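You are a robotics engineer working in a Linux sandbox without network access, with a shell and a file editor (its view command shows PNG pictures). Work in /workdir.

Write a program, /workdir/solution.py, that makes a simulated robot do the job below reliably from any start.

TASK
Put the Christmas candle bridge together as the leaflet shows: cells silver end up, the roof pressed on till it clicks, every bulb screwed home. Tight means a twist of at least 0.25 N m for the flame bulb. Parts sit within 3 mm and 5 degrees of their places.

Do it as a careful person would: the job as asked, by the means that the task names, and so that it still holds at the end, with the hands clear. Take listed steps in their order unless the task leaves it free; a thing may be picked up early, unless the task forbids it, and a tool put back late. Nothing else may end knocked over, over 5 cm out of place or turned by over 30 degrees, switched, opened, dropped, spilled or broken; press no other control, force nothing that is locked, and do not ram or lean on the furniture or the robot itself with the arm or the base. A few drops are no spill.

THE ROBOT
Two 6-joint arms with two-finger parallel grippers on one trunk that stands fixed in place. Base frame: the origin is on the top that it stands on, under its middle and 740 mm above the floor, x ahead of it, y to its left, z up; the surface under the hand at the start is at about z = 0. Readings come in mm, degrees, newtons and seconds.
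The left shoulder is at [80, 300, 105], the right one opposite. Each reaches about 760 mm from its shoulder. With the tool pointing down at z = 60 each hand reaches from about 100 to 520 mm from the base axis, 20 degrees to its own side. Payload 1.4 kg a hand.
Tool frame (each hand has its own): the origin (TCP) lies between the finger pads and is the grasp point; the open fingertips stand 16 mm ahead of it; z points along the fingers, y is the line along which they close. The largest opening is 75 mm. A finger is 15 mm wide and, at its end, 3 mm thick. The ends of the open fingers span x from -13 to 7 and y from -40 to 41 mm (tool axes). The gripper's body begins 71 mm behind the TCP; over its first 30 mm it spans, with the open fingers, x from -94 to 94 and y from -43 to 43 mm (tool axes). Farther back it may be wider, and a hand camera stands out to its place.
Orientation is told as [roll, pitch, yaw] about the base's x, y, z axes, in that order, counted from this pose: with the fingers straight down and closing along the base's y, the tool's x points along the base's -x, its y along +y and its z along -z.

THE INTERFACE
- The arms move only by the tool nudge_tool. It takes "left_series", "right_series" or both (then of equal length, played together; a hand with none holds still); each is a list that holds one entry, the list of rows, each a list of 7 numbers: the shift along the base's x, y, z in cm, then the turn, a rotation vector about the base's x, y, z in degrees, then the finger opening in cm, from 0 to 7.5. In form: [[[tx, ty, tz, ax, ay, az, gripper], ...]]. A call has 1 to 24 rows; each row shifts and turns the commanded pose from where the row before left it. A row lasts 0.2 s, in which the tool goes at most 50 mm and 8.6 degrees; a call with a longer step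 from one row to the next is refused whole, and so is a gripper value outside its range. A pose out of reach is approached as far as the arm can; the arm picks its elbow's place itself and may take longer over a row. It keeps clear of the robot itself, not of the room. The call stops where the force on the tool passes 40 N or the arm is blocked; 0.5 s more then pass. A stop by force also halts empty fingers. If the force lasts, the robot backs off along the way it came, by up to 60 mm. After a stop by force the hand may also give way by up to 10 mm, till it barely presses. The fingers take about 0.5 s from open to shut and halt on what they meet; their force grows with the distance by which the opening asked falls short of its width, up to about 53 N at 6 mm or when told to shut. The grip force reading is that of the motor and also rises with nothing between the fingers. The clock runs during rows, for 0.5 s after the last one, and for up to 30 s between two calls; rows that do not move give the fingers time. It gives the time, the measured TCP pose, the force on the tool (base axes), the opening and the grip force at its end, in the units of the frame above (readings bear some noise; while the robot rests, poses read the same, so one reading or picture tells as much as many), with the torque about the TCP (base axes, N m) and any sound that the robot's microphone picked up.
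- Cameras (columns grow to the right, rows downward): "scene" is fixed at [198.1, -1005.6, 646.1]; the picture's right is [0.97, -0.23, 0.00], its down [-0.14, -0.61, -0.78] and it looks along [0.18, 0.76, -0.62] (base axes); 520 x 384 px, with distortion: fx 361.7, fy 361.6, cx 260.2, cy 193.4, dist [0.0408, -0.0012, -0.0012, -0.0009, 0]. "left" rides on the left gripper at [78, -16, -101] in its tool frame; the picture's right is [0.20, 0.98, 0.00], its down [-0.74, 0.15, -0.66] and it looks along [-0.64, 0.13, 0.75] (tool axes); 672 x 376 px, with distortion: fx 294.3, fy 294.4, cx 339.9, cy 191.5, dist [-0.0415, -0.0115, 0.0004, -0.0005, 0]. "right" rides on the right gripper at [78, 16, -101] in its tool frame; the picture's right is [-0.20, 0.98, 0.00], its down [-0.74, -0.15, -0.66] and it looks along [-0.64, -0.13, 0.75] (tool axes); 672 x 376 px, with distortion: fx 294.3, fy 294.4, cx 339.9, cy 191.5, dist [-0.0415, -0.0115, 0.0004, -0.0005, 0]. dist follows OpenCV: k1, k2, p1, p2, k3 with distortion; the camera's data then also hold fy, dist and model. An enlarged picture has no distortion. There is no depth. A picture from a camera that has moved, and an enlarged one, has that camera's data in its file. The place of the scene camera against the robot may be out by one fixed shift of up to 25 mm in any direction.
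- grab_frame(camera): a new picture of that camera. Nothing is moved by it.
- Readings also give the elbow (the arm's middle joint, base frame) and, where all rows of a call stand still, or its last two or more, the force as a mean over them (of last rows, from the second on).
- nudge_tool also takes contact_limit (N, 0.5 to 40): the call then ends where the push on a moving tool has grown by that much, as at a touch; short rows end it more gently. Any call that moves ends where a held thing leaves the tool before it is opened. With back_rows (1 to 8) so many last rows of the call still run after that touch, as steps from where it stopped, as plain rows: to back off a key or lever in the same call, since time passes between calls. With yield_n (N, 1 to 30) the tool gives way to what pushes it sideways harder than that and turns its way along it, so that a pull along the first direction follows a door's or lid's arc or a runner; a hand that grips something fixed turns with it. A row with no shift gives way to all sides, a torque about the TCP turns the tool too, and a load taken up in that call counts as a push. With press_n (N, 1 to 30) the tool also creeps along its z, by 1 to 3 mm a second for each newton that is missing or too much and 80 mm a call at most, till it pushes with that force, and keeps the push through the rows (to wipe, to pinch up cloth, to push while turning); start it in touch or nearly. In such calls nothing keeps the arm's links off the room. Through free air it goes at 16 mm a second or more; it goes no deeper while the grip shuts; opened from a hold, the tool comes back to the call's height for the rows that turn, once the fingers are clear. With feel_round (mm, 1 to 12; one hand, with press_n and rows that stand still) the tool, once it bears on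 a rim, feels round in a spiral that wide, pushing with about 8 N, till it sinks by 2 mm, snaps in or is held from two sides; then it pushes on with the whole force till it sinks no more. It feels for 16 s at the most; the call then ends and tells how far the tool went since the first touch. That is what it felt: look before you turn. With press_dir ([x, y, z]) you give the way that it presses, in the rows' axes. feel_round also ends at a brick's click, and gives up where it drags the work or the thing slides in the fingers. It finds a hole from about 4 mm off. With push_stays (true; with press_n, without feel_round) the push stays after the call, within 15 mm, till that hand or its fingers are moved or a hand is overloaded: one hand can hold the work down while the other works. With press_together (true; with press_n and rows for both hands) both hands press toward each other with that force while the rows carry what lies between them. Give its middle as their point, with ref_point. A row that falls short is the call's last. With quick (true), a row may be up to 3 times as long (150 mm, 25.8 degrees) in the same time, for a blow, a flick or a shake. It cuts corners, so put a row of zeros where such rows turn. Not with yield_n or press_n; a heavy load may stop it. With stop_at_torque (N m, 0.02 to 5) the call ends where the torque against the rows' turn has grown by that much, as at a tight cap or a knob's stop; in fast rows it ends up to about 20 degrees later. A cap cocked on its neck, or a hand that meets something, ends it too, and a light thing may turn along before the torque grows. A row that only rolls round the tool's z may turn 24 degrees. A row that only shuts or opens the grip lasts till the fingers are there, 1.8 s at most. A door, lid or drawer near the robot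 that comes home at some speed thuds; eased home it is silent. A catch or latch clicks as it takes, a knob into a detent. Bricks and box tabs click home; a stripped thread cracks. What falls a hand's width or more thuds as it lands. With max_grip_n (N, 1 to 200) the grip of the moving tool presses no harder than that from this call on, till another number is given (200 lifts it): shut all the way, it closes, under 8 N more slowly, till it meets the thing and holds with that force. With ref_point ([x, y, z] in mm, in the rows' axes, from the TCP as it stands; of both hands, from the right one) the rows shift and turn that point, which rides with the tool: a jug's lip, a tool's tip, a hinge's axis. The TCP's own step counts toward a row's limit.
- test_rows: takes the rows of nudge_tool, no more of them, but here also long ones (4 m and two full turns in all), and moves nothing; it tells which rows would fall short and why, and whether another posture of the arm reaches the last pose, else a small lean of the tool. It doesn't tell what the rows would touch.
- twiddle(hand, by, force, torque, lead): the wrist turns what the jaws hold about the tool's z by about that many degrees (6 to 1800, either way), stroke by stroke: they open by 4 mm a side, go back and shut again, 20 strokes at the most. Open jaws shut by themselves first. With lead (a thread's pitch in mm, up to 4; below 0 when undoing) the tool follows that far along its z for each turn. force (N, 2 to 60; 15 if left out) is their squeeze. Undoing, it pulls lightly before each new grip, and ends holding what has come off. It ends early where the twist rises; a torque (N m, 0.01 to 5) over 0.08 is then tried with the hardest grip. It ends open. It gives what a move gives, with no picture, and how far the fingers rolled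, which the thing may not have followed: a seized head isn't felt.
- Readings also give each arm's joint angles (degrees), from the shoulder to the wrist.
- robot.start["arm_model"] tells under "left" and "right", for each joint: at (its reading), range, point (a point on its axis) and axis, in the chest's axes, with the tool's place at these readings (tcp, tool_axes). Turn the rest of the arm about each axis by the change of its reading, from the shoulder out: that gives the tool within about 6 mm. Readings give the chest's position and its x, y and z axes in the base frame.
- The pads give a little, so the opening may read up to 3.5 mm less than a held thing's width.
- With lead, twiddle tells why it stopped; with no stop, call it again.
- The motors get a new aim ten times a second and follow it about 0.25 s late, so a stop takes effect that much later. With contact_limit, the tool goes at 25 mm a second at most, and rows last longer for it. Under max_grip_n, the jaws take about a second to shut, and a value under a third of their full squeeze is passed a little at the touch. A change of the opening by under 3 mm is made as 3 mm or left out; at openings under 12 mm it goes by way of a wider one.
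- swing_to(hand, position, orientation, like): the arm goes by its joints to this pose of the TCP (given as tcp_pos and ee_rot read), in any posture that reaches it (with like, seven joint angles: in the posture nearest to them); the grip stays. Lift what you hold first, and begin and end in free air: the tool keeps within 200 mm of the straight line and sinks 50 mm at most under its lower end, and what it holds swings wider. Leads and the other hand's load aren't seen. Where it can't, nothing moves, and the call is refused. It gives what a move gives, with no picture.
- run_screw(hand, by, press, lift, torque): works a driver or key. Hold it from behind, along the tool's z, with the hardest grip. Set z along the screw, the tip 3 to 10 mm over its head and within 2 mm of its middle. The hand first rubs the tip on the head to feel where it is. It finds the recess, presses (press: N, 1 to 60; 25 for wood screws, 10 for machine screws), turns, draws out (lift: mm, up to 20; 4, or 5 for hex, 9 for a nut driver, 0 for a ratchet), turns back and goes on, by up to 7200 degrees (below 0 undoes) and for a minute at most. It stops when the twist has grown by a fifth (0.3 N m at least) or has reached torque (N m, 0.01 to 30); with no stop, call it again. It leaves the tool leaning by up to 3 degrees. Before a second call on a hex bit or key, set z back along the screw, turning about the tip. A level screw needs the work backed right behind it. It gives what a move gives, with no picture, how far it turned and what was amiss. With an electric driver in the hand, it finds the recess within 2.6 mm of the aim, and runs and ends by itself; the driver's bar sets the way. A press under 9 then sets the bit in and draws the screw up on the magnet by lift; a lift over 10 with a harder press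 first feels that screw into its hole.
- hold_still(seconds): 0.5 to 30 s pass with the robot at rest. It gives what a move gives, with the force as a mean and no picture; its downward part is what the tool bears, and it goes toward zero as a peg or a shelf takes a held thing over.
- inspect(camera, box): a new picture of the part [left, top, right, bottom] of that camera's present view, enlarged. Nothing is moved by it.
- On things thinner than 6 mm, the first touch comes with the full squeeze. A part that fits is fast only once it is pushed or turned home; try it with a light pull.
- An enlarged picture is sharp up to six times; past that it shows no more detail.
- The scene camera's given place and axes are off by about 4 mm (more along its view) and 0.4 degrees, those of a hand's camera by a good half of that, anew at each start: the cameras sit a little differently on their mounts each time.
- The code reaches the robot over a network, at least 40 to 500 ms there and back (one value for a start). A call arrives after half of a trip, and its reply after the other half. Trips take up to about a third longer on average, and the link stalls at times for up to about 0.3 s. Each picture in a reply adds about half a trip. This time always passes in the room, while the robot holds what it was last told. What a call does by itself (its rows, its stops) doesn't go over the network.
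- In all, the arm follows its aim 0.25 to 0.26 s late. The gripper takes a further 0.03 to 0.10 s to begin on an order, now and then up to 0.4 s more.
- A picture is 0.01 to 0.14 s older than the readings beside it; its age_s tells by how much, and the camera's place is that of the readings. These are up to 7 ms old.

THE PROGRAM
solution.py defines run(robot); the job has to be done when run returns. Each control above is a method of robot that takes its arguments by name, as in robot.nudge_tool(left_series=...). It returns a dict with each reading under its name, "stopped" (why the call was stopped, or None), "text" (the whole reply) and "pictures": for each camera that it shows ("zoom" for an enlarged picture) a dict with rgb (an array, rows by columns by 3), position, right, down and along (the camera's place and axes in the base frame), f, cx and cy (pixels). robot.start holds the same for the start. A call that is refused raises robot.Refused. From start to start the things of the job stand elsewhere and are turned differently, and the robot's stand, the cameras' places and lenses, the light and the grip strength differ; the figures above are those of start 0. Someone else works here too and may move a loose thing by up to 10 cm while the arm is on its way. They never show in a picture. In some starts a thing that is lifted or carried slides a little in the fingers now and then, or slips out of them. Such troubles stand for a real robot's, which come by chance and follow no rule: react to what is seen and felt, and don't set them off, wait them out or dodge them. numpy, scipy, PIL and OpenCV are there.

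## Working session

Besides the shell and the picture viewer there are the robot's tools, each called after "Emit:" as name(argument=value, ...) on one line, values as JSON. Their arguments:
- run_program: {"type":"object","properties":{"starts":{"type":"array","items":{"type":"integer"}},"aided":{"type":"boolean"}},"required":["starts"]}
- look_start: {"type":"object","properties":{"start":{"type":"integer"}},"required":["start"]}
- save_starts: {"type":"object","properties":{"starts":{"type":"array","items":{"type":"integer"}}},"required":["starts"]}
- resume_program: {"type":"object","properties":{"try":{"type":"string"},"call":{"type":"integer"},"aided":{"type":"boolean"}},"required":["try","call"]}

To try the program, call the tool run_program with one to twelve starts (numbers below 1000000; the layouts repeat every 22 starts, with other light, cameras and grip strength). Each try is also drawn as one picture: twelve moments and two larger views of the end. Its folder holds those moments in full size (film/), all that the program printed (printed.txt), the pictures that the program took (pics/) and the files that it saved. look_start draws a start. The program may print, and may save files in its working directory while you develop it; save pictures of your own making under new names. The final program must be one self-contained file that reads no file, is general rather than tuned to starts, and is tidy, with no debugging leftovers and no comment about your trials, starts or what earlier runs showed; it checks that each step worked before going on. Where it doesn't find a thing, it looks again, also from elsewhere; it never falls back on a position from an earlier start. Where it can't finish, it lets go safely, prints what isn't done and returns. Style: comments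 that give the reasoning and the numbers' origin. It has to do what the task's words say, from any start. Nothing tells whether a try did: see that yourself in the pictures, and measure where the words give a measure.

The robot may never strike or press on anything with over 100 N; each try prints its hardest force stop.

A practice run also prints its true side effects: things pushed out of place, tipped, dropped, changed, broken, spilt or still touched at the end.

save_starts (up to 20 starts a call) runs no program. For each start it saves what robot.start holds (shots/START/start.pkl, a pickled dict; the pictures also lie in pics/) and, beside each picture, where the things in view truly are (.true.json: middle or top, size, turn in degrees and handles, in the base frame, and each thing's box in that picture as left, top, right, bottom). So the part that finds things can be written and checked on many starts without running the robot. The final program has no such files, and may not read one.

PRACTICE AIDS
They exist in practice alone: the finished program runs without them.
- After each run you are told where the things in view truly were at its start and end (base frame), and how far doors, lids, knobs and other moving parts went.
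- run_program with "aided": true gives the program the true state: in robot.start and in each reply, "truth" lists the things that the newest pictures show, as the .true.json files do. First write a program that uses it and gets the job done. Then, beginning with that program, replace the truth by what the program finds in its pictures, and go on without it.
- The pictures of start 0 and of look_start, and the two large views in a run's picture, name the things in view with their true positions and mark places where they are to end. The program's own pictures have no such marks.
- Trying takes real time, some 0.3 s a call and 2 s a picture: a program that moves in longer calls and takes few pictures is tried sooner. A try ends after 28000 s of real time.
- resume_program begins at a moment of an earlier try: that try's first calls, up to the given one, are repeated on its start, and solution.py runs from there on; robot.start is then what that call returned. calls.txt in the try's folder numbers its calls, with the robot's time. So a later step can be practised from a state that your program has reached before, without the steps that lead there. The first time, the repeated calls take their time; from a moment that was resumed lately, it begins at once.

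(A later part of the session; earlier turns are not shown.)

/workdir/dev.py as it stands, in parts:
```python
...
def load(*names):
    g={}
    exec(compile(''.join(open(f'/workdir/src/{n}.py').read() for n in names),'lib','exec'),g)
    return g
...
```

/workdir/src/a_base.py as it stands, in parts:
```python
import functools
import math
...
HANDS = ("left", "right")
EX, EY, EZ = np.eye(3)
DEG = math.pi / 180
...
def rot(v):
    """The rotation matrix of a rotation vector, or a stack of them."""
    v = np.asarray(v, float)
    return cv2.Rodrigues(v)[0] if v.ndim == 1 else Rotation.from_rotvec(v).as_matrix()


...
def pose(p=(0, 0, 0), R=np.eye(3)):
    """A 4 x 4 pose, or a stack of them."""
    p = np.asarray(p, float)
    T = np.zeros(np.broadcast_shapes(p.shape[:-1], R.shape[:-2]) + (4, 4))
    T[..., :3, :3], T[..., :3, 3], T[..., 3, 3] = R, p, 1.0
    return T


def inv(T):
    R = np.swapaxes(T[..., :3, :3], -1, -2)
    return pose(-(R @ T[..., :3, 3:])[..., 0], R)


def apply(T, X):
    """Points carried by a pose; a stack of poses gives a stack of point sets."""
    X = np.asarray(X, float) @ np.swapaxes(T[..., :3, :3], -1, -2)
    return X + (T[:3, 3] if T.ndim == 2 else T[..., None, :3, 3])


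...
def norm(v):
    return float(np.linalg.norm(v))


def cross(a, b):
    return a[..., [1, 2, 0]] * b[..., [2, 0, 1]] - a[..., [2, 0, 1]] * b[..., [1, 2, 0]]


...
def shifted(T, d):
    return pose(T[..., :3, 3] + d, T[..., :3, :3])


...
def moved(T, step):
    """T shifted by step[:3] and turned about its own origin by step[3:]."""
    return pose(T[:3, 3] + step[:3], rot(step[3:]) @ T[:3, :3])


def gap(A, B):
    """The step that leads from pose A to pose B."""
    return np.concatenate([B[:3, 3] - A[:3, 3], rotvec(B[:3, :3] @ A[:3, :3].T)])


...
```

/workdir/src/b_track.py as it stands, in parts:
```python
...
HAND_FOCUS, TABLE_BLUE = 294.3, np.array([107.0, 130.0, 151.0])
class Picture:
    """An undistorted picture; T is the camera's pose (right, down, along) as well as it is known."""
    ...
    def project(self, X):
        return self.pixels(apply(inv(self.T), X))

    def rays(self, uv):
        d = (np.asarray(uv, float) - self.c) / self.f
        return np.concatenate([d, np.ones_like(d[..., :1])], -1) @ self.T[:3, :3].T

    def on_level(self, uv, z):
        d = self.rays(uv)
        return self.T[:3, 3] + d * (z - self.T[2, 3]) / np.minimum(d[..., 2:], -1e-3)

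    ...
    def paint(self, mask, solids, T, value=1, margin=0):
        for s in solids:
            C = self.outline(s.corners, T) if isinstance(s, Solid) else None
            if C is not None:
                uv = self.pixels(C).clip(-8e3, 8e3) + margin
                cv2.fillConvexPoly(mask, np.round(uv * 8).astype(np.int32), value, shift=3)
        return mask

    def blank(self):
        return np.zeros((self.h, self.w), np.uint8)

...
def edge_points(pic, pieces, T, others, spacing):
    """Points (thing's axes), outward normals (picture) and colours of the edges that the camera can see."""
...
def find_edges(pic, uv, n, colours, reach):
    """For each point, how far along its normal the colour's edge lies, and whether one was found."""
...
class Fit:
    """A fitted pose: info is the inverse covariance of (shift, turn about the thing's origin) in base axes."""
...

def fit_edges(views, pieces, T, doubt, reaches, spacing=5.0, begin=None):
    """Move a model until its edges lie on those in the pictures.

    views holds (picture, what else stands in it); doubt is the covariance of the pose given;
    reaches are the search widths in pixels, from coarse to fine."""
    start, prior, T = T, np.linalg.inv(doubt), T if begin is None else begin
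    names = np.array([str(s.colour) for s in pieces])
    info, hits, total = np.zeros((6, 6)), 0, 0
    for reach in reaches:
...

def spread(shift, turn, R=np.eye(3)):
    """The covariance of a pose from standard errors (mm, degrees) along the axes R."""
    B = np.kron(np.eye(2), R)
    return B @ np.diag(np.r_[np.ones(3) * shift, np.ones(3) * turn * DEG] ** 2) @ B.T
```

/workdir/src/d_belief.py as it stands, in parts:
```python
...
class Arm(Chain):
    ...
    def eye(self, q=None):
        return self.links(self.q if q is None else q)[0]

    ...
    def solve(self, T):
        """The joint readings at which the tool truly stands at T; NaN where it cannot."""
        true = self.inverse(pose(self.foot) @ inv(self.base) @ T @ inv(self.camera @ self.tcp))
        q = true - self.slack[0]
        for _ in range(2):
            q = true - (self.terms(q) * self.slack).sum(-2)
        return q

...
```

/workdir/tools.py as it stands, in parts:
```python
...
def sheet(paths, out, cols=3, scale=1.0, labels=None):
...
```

```bash
cd /workdir; cat old/c_things.py; cat dev.py tools.py tmp/dry.py build.sh py; cat truth.py
```

```text
# ---------------------------------------------------------------- the things (sizes measured from pictures, mm)

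# The bridge's axes: origin on the table under the middle post, x away from the cottage, y along the row.
PITCH, POST_RADIUS, POST_LENGTH = 72.0, 7.0, 66.0
STEPS = [np.array([0.0, k * PITCH, 86.0 - 24.0 * abs(k)]) for k in range(-2, 3)]
COTTAGE_X, EAVES, LIP = -70.0, 42.0, 50.0
CELL_HOLES = [np.array([COTTAGE_X, y, LIP]) for y in (-16.0, 16.0)]

PLATE = [block((-96.8, -188.8, 0), (29.1, 188.8, 16), "red", 1.5)]
BLOCKS = [block((-23.3, y - 35.3, 13), (23.3, y + 35.3, z), "red", 1.5) for _, y, z in STEPS]
POSTS = [[lathe([(6.95, 0), (6.95, POST_LENGTH)], "dark", s), Rim(s + EZ * POST_LENGTH, 5.5, "dark")] for s in STEPS]
WALLS = [block((COTTAGE_X - 20.9, -33.9, 16), (COTTAGE_X + 20.9, 33.9, EAVES), "white")]
COTTAGE_TOP = [block((COTTAGE_X - 17.5, -30.4, EAVES), (COTTAGE_X + 17.5, 30.4, LIP), "white")]
HOLE_RIMS = [Rim(c, 7.5, "dark") for c in CELL_HOLES]
BARE_BRIDGE = PLATE + BLOCKS + sum(POSTS, []) + WALLS + COTTAGE_TOP + HOLE_RIMS


def on_table(x, y, yaw=0.0):
    return pose((x, y, 0), rot(EZ * yaw))


def yaw_of(T):
    return math.atan2(T[1, 0], T[0, 0])


def find_bridge(pic):
    """The bridge's pose from one picture without a prior, and how well it explains the picture (0 to 1)."""
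    red = feature(pic.rgb, "red") > 0.5
    blue = pic.rgb[..., 2] > 1.12 * pic.rgb[..., 0] + 4
    # Red speaks for the bridge and bare table against it; anything else may be an arm in front of it.
    votes = np.where(red, 1.0, np.where(blue, -1.0, -0.1)).astype(np.float32) * (pic.covered == 0)
    joined = cv2.morphologyEx(red.astype(np.uint8), cv2.MORPH_CLOSE, np.ones((3, 3), np.uint8))
    count, _, stats, centres = cv2.connectedComponentsWithStats(joined)
    best, best_score = None, 0.0
    for blob in 1 + np.argsort(-stats[1:, cv2.CC_STAT_AREA])[:3]:
        X = pic.on_level(centres[blob], 30)
        if norm(X[:2]) > 900 or stats[blob, cv2.CC_STAT_AREA] < 30:
            continue
        span = int(min(130 * pic.f / norm(X - pic.T[:3, 3]), 150))
        field = cv2.copyMakeBorder(votes, span, span, span, span, cv2.BORDER_CONSTANT, value=0)
        for yaw in np.arange(-90, 91, 6) * DEG:
            T = on_table(X[0], X[1], yaw) @ pose((25, 0, 0))
            shape = pic.paint(pic.blank(), PLATE + BLOCKS, T)
            shape = pic.paint(shape.astype(np.float32), WALLS + COTTAGE_TOP, T, -1.0)
            u, v, w, h = cv2.boundingRect((shape != 0).astype(np.uint8))
            if w * h == 0:
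                continue
            match = cv2.matchTemplate(field[v:v + h + 2 * span, u:u + w + 2 * span], shape[v:v + h, u:u + w], cv2.TM_CCORR)
            _, score, _, (du, dv) = cv2.minMaxLoc(match)
            score /= np.abs(shape).sum()
            if score > best_score:
                best, best_score = shifted(T, pic.on_level(centres[blob] + (du - span, dv - span), 30) - X), score
    return best, best_score
import sys,pickle,json,glob,os,time,re
import numpy as np, cv2
np.set_printoptions(suppress=True,linewidth=200,precision=2)
from tools import sheet
def load(*names):
    g={}
    exec(compile(''.join(open(f'/workdir/src/{n}.py').read() for n in names),'lib','exec'),g)
    return g
def loadpic(path):
    d=json.load(open(path[:-4]+'.json')); d['rgb']=cv2.cvtColor(cv2.imread(path),cv2.COLOR_BGR2RGB); return d
def overlay(g,pic,items,k=1,others=(),check=True):
    im=cv2.resize(cv2.cvtColor(pic.rgb.clip(0,255).astype(np.uint8),cv2.COLOR_RGB2BGR),None,fx=k,fy=k,interpolation=cv2.INTER_CUBIC)
    for pieces,T in items:
        X,uv,n,o=g['edge_points'](pic,pieces,T,others,4)
        if not len(X): continue
        d,good=g['find_edges'](pic,uv,n,np.array([str(s.colour) for s in pieces])[o],3)
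        for p,a,b in zip(uv,d,good):
            cv2.circle(im,tuple(np.round(((p+.5)*k-.5)*8).astype(int).tolist()),8,(0,255,0) if b and abs(a)<1.3 else (255,0,255),-1,shift=3)
    return im
import cv2, numpy as np, sys
def sheet(paths, out, cols=3, scale=1.0, labels=None):
    ims=[cv2.imread(p) if isinstance(p,str) else p for p in paths]
    h=max(i.shape[0] for i in ims); w=max(i.shape[1] for i in ims)
    rows=(len(ims)+cols-1)//cols
    S=np.zeros((rows*h,cols*w,3),np.uint8)
    for k,i in enumerate(ims):
        i=i.copy()
        lab=labels[k] if labels else (paths[k] if isinstance(paths[k],str) else str(k))
        cv2.putText(i,str(lab)[-40:],(3,14),0,0.5,(0,0,0),3);cv2.putText(i,str(lab)[-40:],(3,14),0,0.5,(0,255,255),1)
        S[k//cols*h:k//cols*h+i.shape[0],k%cols*w:k%cols*w+i.shape[1]]=i
    if scale!=1: S=cv2.resize(S,None,fx=scale,fy=scale,interpolation=cv2.INTER_AREA if scale<1 else cv2.INTER_CUBIC)
    cv2.imwrite(out,S)
def plot(series,w=300,h=220,title='',dots=True):
    """series: list of (x,y)"""
    im=np.full((h,w,3),255,np.uint8); X=np.concatenate([np.asarray(s[0],float) for s in series]); Y=np.concatenate([np.asarray(s[1],float) for s in series])
    x0,x1,y0,y1=X.min(),X.max()+1e-9,Y.min(),Y.max()+1e-9
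    cols=[(200,0,0),(0,140,0),(0,0,220),(0,150,200),(180,0,180),(120,120,0),(0,0,0)]
    f=lambda x,y:np.c_[35+(np.asarray(x)-x0)/(x1-x0)*(w-45),h-20-(np.asarray(y)-y0)/(y1-y0)*(h-40)].astype(np.int32)
    if y0<0<y1: cv2.polylines(im,[f([x0,x1],[0,0])],False,(200,200,200))
    for k,(x,y) in enumerate(series):
        P=f(x,y); cv2.polylines(im,[P],False,cols[k%7],1,cv2.LINE_AA)
        if dots:
            for p in P: cv2.circle(im,tuple(p.tolist()),1,cols[k%7],-1)
    for t,p in((f'{y1:.3g}',(0,28)),(f'{y0:.3g}',(0,h-20)),(f'{x0:.3g}',(35,h-4)),(f'{x1:.3g}',(w-45,h-4)),(title,(90,12))): cv2.putText(im,t,p,0,0.38,(0,0,0),1,cv2.LINE_AA)
    return im
if __name__=='__main__':
    sheet(sys.argv[4:],sys.argv[1],int(sys.argv[2]),float(sys.argv[3]))

# dry run of solution.py against a kinematic dummy that returns stale pictures: catches plain coding errors
from dev import *
import runpy,copy
from scipy.spatial.transform import Rotation
g=load('a_base')
class Dummy:
    class Refused(Exception): pass
    def __init__(s,n):
        s.start=pickle.load(open(f'/workdir/shots/{n}/start.pkl','rb')); s.r={k:v for k,v in s.start.items() if k!='pictures'}; s.T={h:g['read_pose'](s.start,h) for h in g['HANDS']}; s.n=0
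    def nudge_tool(s,**k):
        s.n+=1; s.r=dict(s.r)
        for h in g['HANDS']:
            for row in k.get(h+'_series',[[]])[0]:
                assert np.isfinite(row).all() and np.linalg.norm(row[:3])<=5 and np.linalg.norm(row[3:6])<=8.6 and 0<=row[6]<=7.5,row
                s.T[h]=g['moved'](s.T[h],np.r_[np.array(row[:3])*10,np.radians(row[3:6])]); s.r[h+'_finger_gap']=row[6]*10
            s.r[h+'_tcp_pos']=s.T[h][:3,3].tolist(); s.r[h+'_ee_rot']=Rotation.from_matrix(s.T[h][:3,:3]@g['DOWN']).as_euler('xyz',degrees=True).tolist()
        return s.r
    def grab_frame(s,camera): return dict(pictures={camera:{**s.start['pictures'][camera],'rgb':s.start['pictures'][camera]['rgb']*0}})
    def inspect(s,camera,box): return dict(pictures={'zoom':s.start['pictures'][camera]})
if __name__=='__main__':
    os.makedirs('/tmp/dry',exist_ok=True); os.chdir('/tmp/dry'); R=Dummy(int(sys.argv[1])); t=time.time(); runpy.run_path('/workdir/solution.py')['run'](R); print(R.n,'calls',time.time()-t)
#!/bin/bash
# usage: build.sh file... -> solution.py
cat "$@" > /workdir/solution.py; python3 -m py_compile /workdir/solution.py
#!/bin/bash
cd /workdir; OMP_NUM_THREADS=1 OPENBLAS_NUM_THREADS=1 PYTHONPATH=/workdir:/workdir/tmp:$PYTHONPATH exec python3 "$@"
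import json,glob,sys
for s in range(0,24):
    T={}
    for f in glob.glob(f'shots/{s}/pics/*.true.json'):
        for t in json.load(open(f))['things']:
            T[(t['name'],tuple(t['centre']))]=t
    print('---',s)
    for n in sorted(set(k[0] for k in T)):
        print('  ',n,' '.join(f"({t['centre'][0]:.0f},{t['centre'][1]:.0f},{t['centre'][2]:.0f}"+(f" t{t['tilt']} y{t['yaw']:.0f})" if t['tilt'] else ')') for k,t in T.items() if k[0]==n))
```

View /workdir/start0/pics/000_scene.png

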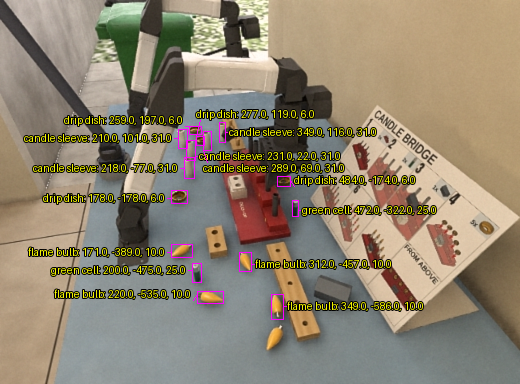

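```bash
cd /workdir; python3 truth.py | head -150 | cut -c1-200; python3 -c "
import json
print(json.dumps(json.load(open('shots/0/pics/000_scene.true.json')))[:1500])"; ls shots/0/pics
```

```text
--- 0
   candle sleeve (231,22,31) (349,116,31) (289,69,31) (210,101,31) (218,-77,31)
   drip dish (259,197,6) (602,72,6) (277,119,6) (178,-178,6) (484,-174,6)
   flame bulb (349,-586,10 t90 y82) (312,-457,10 t90 y-82) (171,-389,10 t90 y-153) (220,-535,10 t90 y-28)
   green cell (472,-322,25) (200,-475,25)
--- 1
   candle sleeve (361,-95,22 t68 y-130) (359,220,31) (315,115,31) (259,19,31) (244,106,43)
   drip dish (255,120,6) (131,151,6) (579,-99,6) (556,-3,6) (187,81,6)
   flame bulb (433,-703,10 t90 y-25) (390,-809,10 t90 y150) (426,-615,10 t90 y-91) (236,-715,10 t90 y36)
   green cell (197,-235,25) (167,-486,30)
--- 2
   candle sleeve (328,340,10 t90 y55) (278,430,31) (449,378,31) (174,466,31) (192,313,31)
   drip dish (287,371,6) (453,471,6) (270,239,6) (232,-13,6) (119,-74,6)
   flame bulb (269,-270,10 t90 y-149) (349,-396,10 t90 y-1) (411,-519,10 t90 y-66) (229,-248,10 t90 y7)
   green cell (285,51,25) (329,-492,25)
--- 3
   candle sleeve (314,320,31) (278,442,31) (452,339,31) (269,337,31) (339,587,31)
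   drip dish (551,459,6) (523,325,6) (213,395,6) (113,184,6) (260,178,6)
   flame bulb (433,-127,10 t90 y118) (443,-395,10 t90 y11) (456,-319,10 t90 y125) (290,-374,10 t90 y10)
   green cell (250,129,25) (323,-214,25)
--- 4
   candle sleeve (85,86,18 t106 y48) (269,-77,31) (303,25,31) (211,85,31) (192,9,31)
   drip dish (298,95,6) (116,73,6) (532,161,6) (250,-255,6) (195,-135,6)
   flame bulb (463,-661,10 t90 y12) (482,-471,10 t90 y-117) (178,-604,10 t90 y79) (347,-538,10 t90 y-114)
   green cell (194,-290,25) (292,-593,25)
--- 5
   candle sleeve (565,71,31) (375,37,43) (375,316,31) (229,114,31)
   drip dish (299,280,6) (76,112,6) (465,284,6) (570,40,6) (223,56,6)
   flame bulb (182,-379,10 t90 y45) (377,-682,10 t90 y-23) (388,-741,10 t90 y-162) (319,-449,10 t90 y155) (458,-700,10 t90 y-51)
   green cell (128,-111,25) (246,-271,25)
--- 6
   candle sleeve (221,396,31) (465,291,31) (476,207,31) (209,-15,31) (217,302,31)
   drip dish (213,450,6) (173,58,6) (539,110,6) (318,248,6) (213,188,6)
   flame bulb (356,-568,10 t90 y-88) (265,-462,10 t90 y-151) (461,-529,10 t90 y30) (347,-416,10 t90 y-125)
   green cell (201,-58,25) (465,-294,25)
--- 7
   candle sleeve (333,53,31) (249,94,31) (193,-89,31) (459,156,31) (451,75,31)
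   drip dish (262,169,6) (262,-260,6) (146,130,6) (383,239,6) (262,-75,6)
   flame bulb (301,-747,10 t90 y-89) (283,-628,10 t90 y-42) (445,-686,10 t90 y-131) (335,-540,10 t90 y-40)
   green cell (188,-305,25) (154,-429,25)
--- 8
   candle sleeve (379,400,31) (450,135,10 t90 y-96) (206,78,31) (187,397,31) (169,253,31)
   cottage roof (308,-551,21)
   drip dish (605,270,6) (289,434,6) (288,239,6) (93,68,6) (245,20,6)
   flame bulb (413,-595,10 t90 y-63) (450,-466,10 t90 y-25) (464,-561,10 t90 y-169) (339,-351,10 t90 y-77) (480,-378,10 t90 y-1)
--- 9
   candle sleeve (259,-148,31) (451,122,10 t90 y93) (468,65,31) (259,-214,31) (257,81,31)
   drip dish (228,145,6) (591,-10,6) (493,167,6) (214,-332,6) (234,-18,6)
   flame bulb (195,-598,10 t90 y159) (203,-539,10 t90 y104) (286,-365,10 t90 y80) (487,-693,10 t90 y-66)
   green cell (182,-246,25) (207,-413,25)
--- 10
   candle sleeve (274,538,31) (367,256,23 t67 y-36) (212,423,31) (255,110,19 t106 y79) (433,494,31)
   drip dish (461,279,6) (193,572,6) (258,295,6) (223,106,6)
   flame bulb (277,-376,10 t90 y-21) (365,-486,10 t90 y177) (319,-410,10 t90 y30) (441,-462,10 t90 y-81) (466,-389,10 t90 y8)
   green cell (258,-19,25) (201,-309,25)
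--- 11
   candle sleeve (378,-64,43) (486,-186,31) (436,2,31) (265,77,43) (276,-63,31)
   drip dish (343,276,6) (284,147,6) (251,-122,6) (183,-42,6) (261,61,6)
   flame bulb (347,-687,10 t90 y155) (435,-547,10 t90 y133) (264,-720,10 t90 y9) (263,-606,10 t90 y112)
   green cell (167,-306,25) (255,-785,25)
--- 12
   candle sleeve (332,181,31) (320,400,31) (228,293,31) (327,355,10 t90 y90) (370,245,43)
   drip dish (499,310,6) (158,64,6) (255,61,6) (82,169,6) (209,-119,6)
   flame bulb (338,-611,10 t90 y-89) (433,-611,10 t90 y155) (483,-409,10 t90 y142) (340,-359,10 t90 y55) (480,-459,10 t90 y180)
   green cell (189,-312,25)
--- 13
   candle sleeve (437,329,31) (488,-27,31) (376,314,10 t90 y65) (191,111,10 t90 y-92) (330,146,10 t90 y-98)
   drip dish (286,222,6) (478,341,6) (202,72,6) (518,-142,6) (189,-4,6)
   flame bulb (467,-684,10 t90 y53) (356,-580,10 t90 y-93) (453,-552,10 t90 y170) (209,-547,10 t90 y136)
   green cell (225,-225,25) (216,-479,25)
--- 14
   candle sleeve (205,371,31) (252,345,31) (478,209,31) (287,59,10 t90 y-149) (307,419,31)
   drip dish (174,113,6) (220,504,6) (156,-30,6) (223,-92,6) (261,103,6)
   flame bulb (468,-133,10 t90 y21) (485,-292,10 t90 y-57) (461,-447,10 t90 y158) (359,-534,10 t90 y-114)
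   green cell (282,35,25) (241,-42,25)
--- 15
   candle sleeve (194,-51,31) (377,237,31) (480,-243,31)
   cottage roof (84,-544,21)
   drip dish (218,151,6) (591,57,6) (254,-297,6) (117,-72,6) (531,-40,6)
   flame bulb (468,-759,10 t90 y-1) (231,-713,10 t90 y106) (360,-802,10 t90 y-106) (423,-817,10 t90 y128) (340,-579,10 t90 y-17)
   green cell (194,-270,25) (249,-557,25)
--- 16
   candle sleeve (176,257,31) (344,537,31) (485,408,31) (166,339,31) (216,79,31)
   drip dish (240,411,6) (221,335,6) (193,120,6) (205,-58,6)
   flame bulb (337,-251,10 t90 y37) (363,-497,10 t90 y114) (247,-410,10 t90 y-128) (476,-264,10 t90 y121) (440,-522,10 t90 y155)
   green cell (254,-70,25) (326,-325,25)
--- 17
   candle sleeve (268,-21,31) (78,-28,10 t90 y-106) (475,90,31) (338,135,31)
   cottage roof (174,-569,21)
   drip dish (140,239,6) (267,250,6) (122,49,6) (252,-86,6)
   flame bulb (290,-651,10 t90 y64) (363,-670,10 t90 y-69) (354,-489,10 t90 y89) (191,-413,10 t90 y-8) (422,-713,10 t90 y-12)
   green cell (514,-192,25) (248,-333,30)
--- 18
   candle sleeve (332,477,31) (475,222,31) (264,615,31) (446,605,10 t90 y99)
   cottage roof (249,-298,21)
   drip dish (471,461,6) (124,434,6) (226,557,6) (582,294,6) (249,253,6)
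   flame bulb (412,-395,10 t90 y-35) (325,-183,10 t90 y-95) (185,-208,10 t90 y122) (437,-267,10 t90 y-104) (430,-338,10 t90 y-119)
   green cell (131,-68,25)
--- 19
   candle sleeve (475,176,31) (439,520,31) (342,312,31) (328,263,10 t90 y90) (242,-54,31)
   drip dish (546,241,6) (263,270,6) (309,465,6) (273,362,6) (529,21,6)
   flame bulb (464,-395,10 t90 y10) (483,-106,10 t90 y11) (413,-386,36) (395,-507,10 t90 y-54)
   green cell (200,-53,25) (518,-252,25)
--- 20
   candle sleeve (13,-134,31) (15,105,31) (107,-42,31) (105,-189,31)
   drip dish (135,219,6) (208,-275,6) (138,-125,6) (311,178,6) (320,-300,6)
   flame bulb (700,-601,10 t90 y-162) (538,-408,10 t90 y147) (355,-339,10 t90 y-61) (725,-402,10 t90 y152) (638,-363,10 t90 y134)
   green cell (163,-347,25) (386,-492,25)
--- 21
   candle sleeve (437,62,31) (303,17,31) (478,-304,31) (481,65,43)
   drip dish (336,273,6) (551,-107,6) (72,-101,6) (150,85,6) (490,-366,6)
   flame bulb (328,-542,10 t90 y67) (193,-538,10 t90 y105) (453,-694,10 t90 y60) (218,-618,10 t90 y128) (478,-737,10 t90 y168)
   green cell (204,-149,25) (155,-456,25)
--- 22
   candle sleeve (231,22,31) (349,116,31) (289,69,31) (210,101,31) (218,-77,31)
   drip dish (259,197,6) (602,72,6) (277,119,6) (484,-174,6)
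   flame bulb (349,-586,10 t90 y82) (312,-457,10 t90 y-82) (171,-389,10 t90 y-153) (220,-535,10 t90 y-28) (326,-652,10 t90 y-134)
   green cell (472,-322,25) (200,-475,25)
--- 23
   candle sleeve (360,-95,22 t68 y-127) (359,220,31) (315,115,31) (259,19,31) (244,106,43)
   drip dish (255,120,6) (131,151,6) (579,-99,6) (556,-3,6) (187,81,6)
   flame bulb (433,-703,10 t90 y-25) (390,-809,10 t90 y150) (426,-615,10 t90 y-91) (236,-715,10 t90 y36)
   green cell (197,-235,25) (167,-486,30)
{"time_s": 0.0, "things": [{"name": "drip dish", "centre": [259.0, 197.0, 6.0], "size": [42.0, 40.0, 12.0], "yaw": 6.0, "tilt": 0, "foot_top_z": [0.0, 12.0], "box": [189, 126, 201, 134]}, {"name": "candle sleeve", "centre": [231.0, 22.0, 31.0], "size": [22.0, 22.0, 62.0], "yaw": -140.0, "tilt": 0, "foot_top_z": [0.0, 62.0], "box": [186, 140, 195, 160]}, {"name": "drip dish", "centre": [602.0, 72.0, 6.0], "size": [42.0, 40.0, 12.0], "yaw": -150.0, "tilt": 0, "foot_top_z": [0.0, 12.0]}, {"name": "candle sleeve", "centre": [349.0, 116.0, 31.0], "size": [22.0, 22.0, 62.0], "yaw": 28.0, "tilt": 0, "foot_top_z": [0.0, 62.0], "box": [219, 122, 225, 142]}, {"name": "drip dish", "centre": [277.0, 119.0, 6.0], "size": [42.0, 40.0, 12.0], "yaw": -6.0, "tilt": 0, "foot_top_z": [0.0, 12.0], "box": [196, 136, 204, 145]}, {"name": "candle sleeve", "centre": [289.0, 69.0, 31.0], "size": [22.0, 22.0, 62.0], "yaw": 10.0, "tilt": 0, "foot_top_z": [0.0, 62.0], "box": [203, 131, 211, 150]}, {"name": "drip dish", "centre": [178.0, -178.0, 6.0], "size": [42.0, 40.0, 12.0], "yaw": 67.0, "tilt": 0, "foot_top_z": [0.0, 12.0], "box": [171, 190, 187, 203]}, {"name": "candle sleeve", "centre": [210.0, 101.0, 31.0], "size": [22.0, 22.0, 62.0], "yaw": 149.0, "tilt": 0, "foot_top_z": [0.0, 62.0], "box": [178, 129, 187, 148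]}, {"name": "drip dish", "centre": [484.0, -174.0, 6.0], "size": [42.0, 40.0, 12.0], "yaw": -148.0, "tilt": 0, "foot_top_z": [0.0, 12.0], "box": [277, 176, 290, 186]}, {"name": "candle sl
000_left.json
000_left.png
000_left.true.json
000_right.json
000_right.png
000_right.true.json
000_scene.json
000_scene.png
000_scene.true.json
```

```bash
cd /workdir; cat tmp/shade.py; cat tmp/fing2.py | head -40; cat tmp/survey.py | head -50
```

```text
from dev import *
g=load('a_base','b_track','c_things'); globals().update(g)
def shadeim(p):
    im=np.zeros((p.h,p.w,3),np.uint8)
    for k,c in dict(table=(120,60,0),dark=(255,0,255),white=(255,255,255),wood=(60,130,170),gold=(0,230,255),green=(0,255,0),red=(0,0,200)).items(): im[p.shades[k]]=c
    return im
if __name__=='__main__':
  ims=[]
  for run,idx in (('008_start6',(5,10,14)),('008_start20',(4,9,17))):
    L=pickle.load(open(f'runs/{run}/log.pkl','rb'))['log']
    for i in idx:
        p=Picture(L[i]['pic']); m=(p.rgb[...,2]>1.1*p.rgb[...,0])&(p.rgb[...,1]>60); p=Picture(L[i]['pic'],TABLE_BLUE/np.median(p.rgb[m],0))
        ims.append(np.vstack([cv2.cvtColor(p.rgb.clip(0,255).astype(np.uint8),cv2.COLOR_RGB2BGR)[:300],shadeim(p)[:300]]))
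  sheet(ims,'tmp/a.png',3,.8,labels=['']*9)
from dev import *
from shapefit import targets,resid
g=load('a_base','b_track','c_things'); globals().update(g)
from cal3 import mount
F0=dict(z0=16,a0=6.5,b0=-6.6,i0=0,t0=2.7,z1=-12.5,a1=7.3,b1=-25.8,i1=0,t1=6.5,z2=-54,a2=7.4,b2=-58.6,i2=1.5,t2=23.6,z3=-70,a3=8.4,b3=-72,i3=2,t3=24)
def model(P,gap):
    g['FINGER']=np.array([[P[k+str(i)] for k in 'zabit'] for i in range(4)]); return fingers(gap)
V=[]
for l in pickle.load(open('runs/011_start6/log.pkl','rb'))['log']:
    if l['tag']=='gap':
        for d in (l['pic'],l['zoom'][0]): V.append(dict(P=Picture(d),h=l['hand'],gap=l['r'][l['hand']+'_finger_gap'],key=(6,l['hand'])))
for s in range(7,13):
    st=pickle.load(open(f'shots/{s}/start.pkl','rb'))
    for h in HANDS: V.append(dict(P=Picture(st['pictures'][h]),h=h,gap=st[h+'_finger_gap'],key=(s,h)))
print([v['gap'] for v in V[:20:2]])
for v in V: p=v['P']; p.T=mount(v['h']); p.covered[max(0,int(p.c[1]+p.f*.34)):]=1
keys=sorted({v['key'] for v in V}); Ts={k:np.eye(4) for k in keys}; P=dict(F0); free=['b0','i0','t0','z1','a1','b1','i1','t1','z2','a2','b2','i2','t2','a3','t3','i3']
cov=spread(2,0.25); pr=np.linalg.inv(cov)
for it,reach in enumerate((10,8,8,8,8,8,6,6,6,4,4,4,3,3,3)):
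    if it<4:
        for k in keys:
            v=[v for v in V if v['key']==k][0]; Ts[k]=fit_edges([(v['P'],[])],model(P,v['gap']),np.eye(4),cov,(12,8,reach,reach),3).T
    n=len(free)+6*len(keys); H=np.eye(n)*0.02; b=np.zeros(n); b[:len(free)]=0.02*np.array([P[k]-F0[k] for k in free]); rr=[]
    for v in V:
        p=v['P']; T=Ts[v['key']]; S=model(P,v['gap']); tg,o=targets(g,p,S,T,(),reach*(1+(p.f>400)),3); r=resid(p,S,T,tg,o); J=np.zeros((len(r),n)); rr.append(r); v['r']=np.median(abs(r))
        for i,k in enumerate(free): J[:,i]=(resid(p,model({**P,k:P[k]+.05},v['gap']),T,tg,o)-r)/.05
        j=len(free)+6*keys.index(v['key'])
        for i,e in enumerate(np.diag([.05]*3+[3e-4]*3)): J[:,j+i]=(resid(p,S,moved(T,e),tg,o)-r)/e.sum()
        w=1/(1+(r/(reach*.5))**2)**2/0.16/(1+len(r)/40); H+=(J*w[:,None]).T@J; b+=J.T@(w*r)
    for i,k in enumerate(keys):
        j=len(free)+6*i; H[j:j+6,j:j+6]+=pr; b[j:j+6]+=pr@gap(np.eye(4),Ts[k])
    x=-np.linalg.solve(H,b)
    for i,k in enumerate(free): P[k]+=x[i]
    for i,k in enumerate(keys): Ts[k]=moved(Ts[k],x[len(free)+6*i:][:6])
print(np.median(abs(np.concatenate(rr))),{k:round(float(P[k]),1) for k in free},np.array([v['r'] for v in V[:20]]))
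for h in HANDS:
    E=np.array([np.r_[Ts[k][:3,3],rotvec(Ts[k][:3,:3])/DEG] for k in keys if k[1]==h]); print(h,E.mean(0),E.std(0),E[0])
sheet([overlay(g,v['P'],[(model(P,v['gap']),Ts[v['key']])]) for v in (V[1],V[5],V[13],V[17])],'tmp/a.png',2,labels=['']*4)

import pickle
def run(robot):
    st={'r':robot.start}; ch={h:Chain(robot.start,h) for h in HANDS}; log=[]; truth=[]
    def play(paths,g,still):
        R={}
        for h,Ts in paths.items():
            R[h]=[[*(gap(A,B)[0]/10),*np.degrees(gap(A,B)[1]),g] for A,B in zip(Ts,Ts[1:])]
        n=max(map(len,R.values()))+still
        for h in R: R[h]+=[[0,0,0,0,0,0,g]]*(n-len(R[h]))
        for i in range(0,n,24):
            st['r']=robot.nudge_tool(**{h+'_series':[R[h][i:i+24]] for h in R})
            if st['r']['stopped']: print('STOP',st['r']['stopped'])
            for k in st['r']:
                if 'reach' in k or 'clear' in k: print(k,st['r'][k][:100])
    def jpath(h,q1):
        q0=joints(st['r'],h)
        for n in range(1,200):
            Ts=[ch[h].forward(q0+(q1-q0)*s) for s in np.linspace(0,1,n+1)]
            if all(norm(gap(A,B)[0])<48 and norm(gap(A,B)[1])<8.4*DEG for A,B in zip(Ts,Ts[1:])): return Ts
    def snap(h,tag):
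        r=robot.grab_frame(camera=h); truth.extend(r.get('truth',[]))
        log.append(dict(hand=h,tag=tag,pic=r['pictures'][h],r={k:v for k,v in st['r'].items() if k!='pictures'}))
    P={}
    for h in HANDS:
        T=read_pose(st['r'],h); q=joints(st['r'],h); out=rot(EZ*ch[h].sign*q[0])
        P[h]=[pose(T[:3,3]+[0,0,12*i],rot(out@-EY*3.2*i*DEG)@T[:3,:3]) for i in range(11)]
    play(P,7.5,0)
    A=lambda a:[a,-15,92,84,62,90]; B=lambda a:[a,-15,92,84,118,-90]; C=lambda a,b:[a,-22,90,b,90,0]; D=lambda a:[a,5,74,80,70,50]; E=lambda a:[a,-35,108,78,108,-45]
    seq=[A(a) for a in (45,20,-5,-30,-55,-80,-105)]+[C(-35,84)]+[B(a) for a in (-45,-15,15,45,75)]+[E(45),C(35,76),D(0)]
    for k in range(len(seq)):
        play({'right':jpath('right',np.radians(seq[k])),'left':jpath('left',np.radians(seq[(k+7)%len(seq)]))},0,3)
        for h in HANDS: snap(h,'view')
    if robot.start['pictures']['scene']['f'] in (384.3,378.5):
        for g in (1.5,3,5,7.5):
            play({h:[] for h in HANDS},g,5)
            for h in HANDS: snap(h,'gap')
    pickle.dump(dict(log=log,truth=truth,start=robot.start),open('log.pkl','wb'))
```

```bash
cd /workdir; python3 - <<'E'
s=open('src/b_track.py').read()
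a=s.index('def fit_edges'); b=s.index('def spread')
s=s[:a]+'''def fit_edges(views, pieces, T, doubt, reaches, begin=None):
    """Move a model until its edges lie on those in the pictures.

    views holds (picture, what else stands in it); doubt is the covariance of the pose given; reaches are the search
    widths, from coarse to fine. Their unit is a pixel, or 0.2 mm if that is more: the models are no better."""
    start, prior, T = T, np.linalg.inv(doubt), T if begin is None else begin
    names = np.array([str(s.colour) for s in pieces])
    info, hits, total = np.zeros((6, 6)), 0, 0
    for reach in reaches:
        J, miss, total = [], [], 0
        for pic, others in views:
            grain = max(1.0, 0.2 * pic.scale(T[:3, 3]))
            X, uv, n, owner = edge_points(pic, pieces, T, others, 4 * grain)
            total += len(X)
            if len(X) == 0:
                continue
            d, good = find_edges(pic, uv, n, names[owner], round(reach * grain))
            arm = X[good] @ T[:3, :3].T
            C = apply(inv(pic.T), arm + T[:3, 3])
            g = np.c_[n[good], -(n[good] * C[:, :2]).sum(1) / C[:, 2]] * pic.f / C[:, 2:] @ pic.T[:3, :3].T
            J.append(np.c_[g, cross(arm, g)] / grain)
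            miss.append(d[good] / grain)
        if sum(len(m) for m in miss) < 6:
            return Fit(T, np.zeros((6, 6)), 0, total)
        J, miss = np.vstack(J), np.concatenate(miss)
        away = gap(start, T)
        move = np.zeros(6)
        for scale in np.geomspace(reach, max(0.2 * reach, 0.7), 5):
            r = miss - J @ move
            # Neighbouring edge points share their errors, so many count for little more than twenty.
            w = 1 / (1 + (r / scale) ** 2) ** 2 / max(0.5, 0.1 * reach) ** 2 / (1 + len(r) / 20)
            info = (J * w[:, None]).T @ J
            move = np.linalg.solve(info + prior, J.T @ (w * miss) - prior @ away)
        T = moved(T, move)
        hits = int((np.abs(miss - J @ move) < 1.3).sum())
    return Fit(T, info, hits, total)


def match_outline(pic, kind, votes, uv, extent):
    """The resting pose within `extent` pixels of uv whose outline best suits the votes (1 for, -1 against), and a score up to 1."""
    size = kind.radius * pic.scale(pic.on_level(uv, 20))
    view, warp = pic.window(uv, 1.5 * size + extent, min(1.0, (14 + kind.radius / 6) / size))
    field = cv2.warpAffine(votes, warp, (view.w, view.h))
    body = [s for s in kind.pieces if s.colour == kind.pieces[0].colour]
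    rest_of_it = [s for s in kind.pieces if s not in body and s.colour]
    best, best_score = None, 0.0
    for rest, period in kind.rests:
        centre = apply(rest, kind.pieces[0].centre)
        X = pic.on_level(uv, centre[2])
        for yaw in np.arange(0, period + 1e-3 * (period == 0), min(15 * DEG, 20 / kind.radius)):
            T = pose(X, rot(EZ * yaw)) @ shifted(rest, -centre)
            inner = view.paint(view.paint(view.blank(), body, T), rest_of_it, T, 0)
            outer = cv2.dilate(inner, np.ones((3, 3), np.uint8), iterations=3)
            if inner.sum() < 8:
                continue
            u, v, w, h = cv2.boundingRect(outer)
            outer -= cv2.dilate(inner, np.ones((3, 3), np.uint8))
            stencil = (inner / inner.sum() - outer / max(outer.sum(), 1)).astype(np.float32)[v:v + h, u:u + w] / 2
            _, score, _, corner = cv2.minMaxLoc(cv2.matchTemplate(field, stencil, cv2.TM_CCORR))
            if score > best_score:
                best, best_score = shifted(T, view.on_level(view.project(X) + corner - (u, v), centre[2]) - X), score
    return best, best_score


'''+s[b:]
s=s.replace('''    def rays(self, uv):''','''    def scale(self, X):
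        """Pixels to a millimetre at the point X."""
        return self.f / max((X - self.T[:3, 3]) @ self.T[:3, 2], 0.5 * norm(X - self.T[:3, 3]), 1.0)

    def window(self, uv, half, scale):
        """A square part of this view to draw in, and the affine map that leads there."""
        view, corner = copy.copy(self), np.round(uv - half)
        view.f, view.c = self.f * scale, (self.c - corner) * scale
        view.w = view.h = int(2 * half * scale) + 1
        return view, np.c_[np.eye(2), -corner] * scale

    def rays(self, uv):''')
open('src/b_track.py','w').write(s)
s=open('src/a_base.py').read()
open('src/a_base.py','w').write(s.replace('import functools','import copy\nimport functools'))
E
cat > tmp/shade2.py <<'E'
from dev import *
g=load('a_base','b_track','c_things'); globals().update(g)
# colour statistics inside true silhouettes, from the start pictures
rows={}
for s in range(40):
    st=pickle.load(open(f'shots/{s}/start.pkl','rb'))
    for h in HANDS:
        p=Picture(st['pictures'][h]); m=(p.rgb[...,2]>1.1*p.rgb[...,0])&(p.rgb[...,1]>60); med=np.median(p.rgb[m],0)
        raw=st['pictures'][h]['rgb']*(TABLE_BLUE/med)
        rows.setdefault('table',[]).append([*med,m.mean()])
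        for t in json.load(open(f'shots/{s}/pics/000_{h}.true.json'))['things']:
            if 'box' in t and t['name']=='green cell':
                l,tp,r,b=t['box']; c=raw[max(tp-3,0):b+3,max(l-3,0):r+3]
                if c.size>600: rows.setdefault('cell',[]).append(cv2.resize(c.clip(0,255).astype(np.uint8)[...,::-1],(90,130),interpolation=cv2.INTER_NEAREST))
T=np.array(rows['table']); print(T.min(0),T.max(0)); print(len(rows['cell']))
sheet(rows['cell'][:30],'tmp/a.png',10,labels=['']*99)
for c in rows['cell'][:12]:
    c=c[...,::-1].reshape(-1,3)+4.; k=np.argsort(c[:,1])[:len(c)//8]; print(np.median(c[k],0),np.percentile(c[k,0]/c[k,1],[10,50,90]),np.percentile(c[k,2]/c[k,1],[10,50,90]))
E
./py tmp/shade2.py
```

```text
[ 88.    97.   103.     0.16] [134.   155.   167.     0.57]
26
[26. 43. 39.] [0.56 0.6  2.72] [0.83 0.9  0.98]
[33. 66. 57.] [0.45 0.52 0.67] [0.82 0.87 1.  ]
[ 94. 109. 121.] [0.85 0.86 0.86] [1.1  1.11 1.12]
[49. 49. 48.] [0.98 1.   1.81] [0.93 0.98 1.02]
[86. 27. 24.] [2.69 3.2  4.18] [0.83 0.93 1.  ]
[124. 141. 158.] [0.85 0.88 0.97] [1.03 1.12 1.15]
[44. 46. 48.] [0.91 0.96 0.98] [1.   1.04 1.07]
[151.5  53.   48. ] [2.69 2.91 3.1 ] [0.87 0.91 0.95]
[46. 46. 47.] [0.94 1.   1.07] [0.95 1.04 1.1 ]
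[ 98. 114. 132.] [0.84 0.86 0.87] [1.13 1.14 1.16]
[28. 49. 45.] [0.52 0.6  1.04] [0.86 0.97 1.06]
[28. 55. 47.] [0.47 0.52 0.66] [0.78 0.86 1.03]
```

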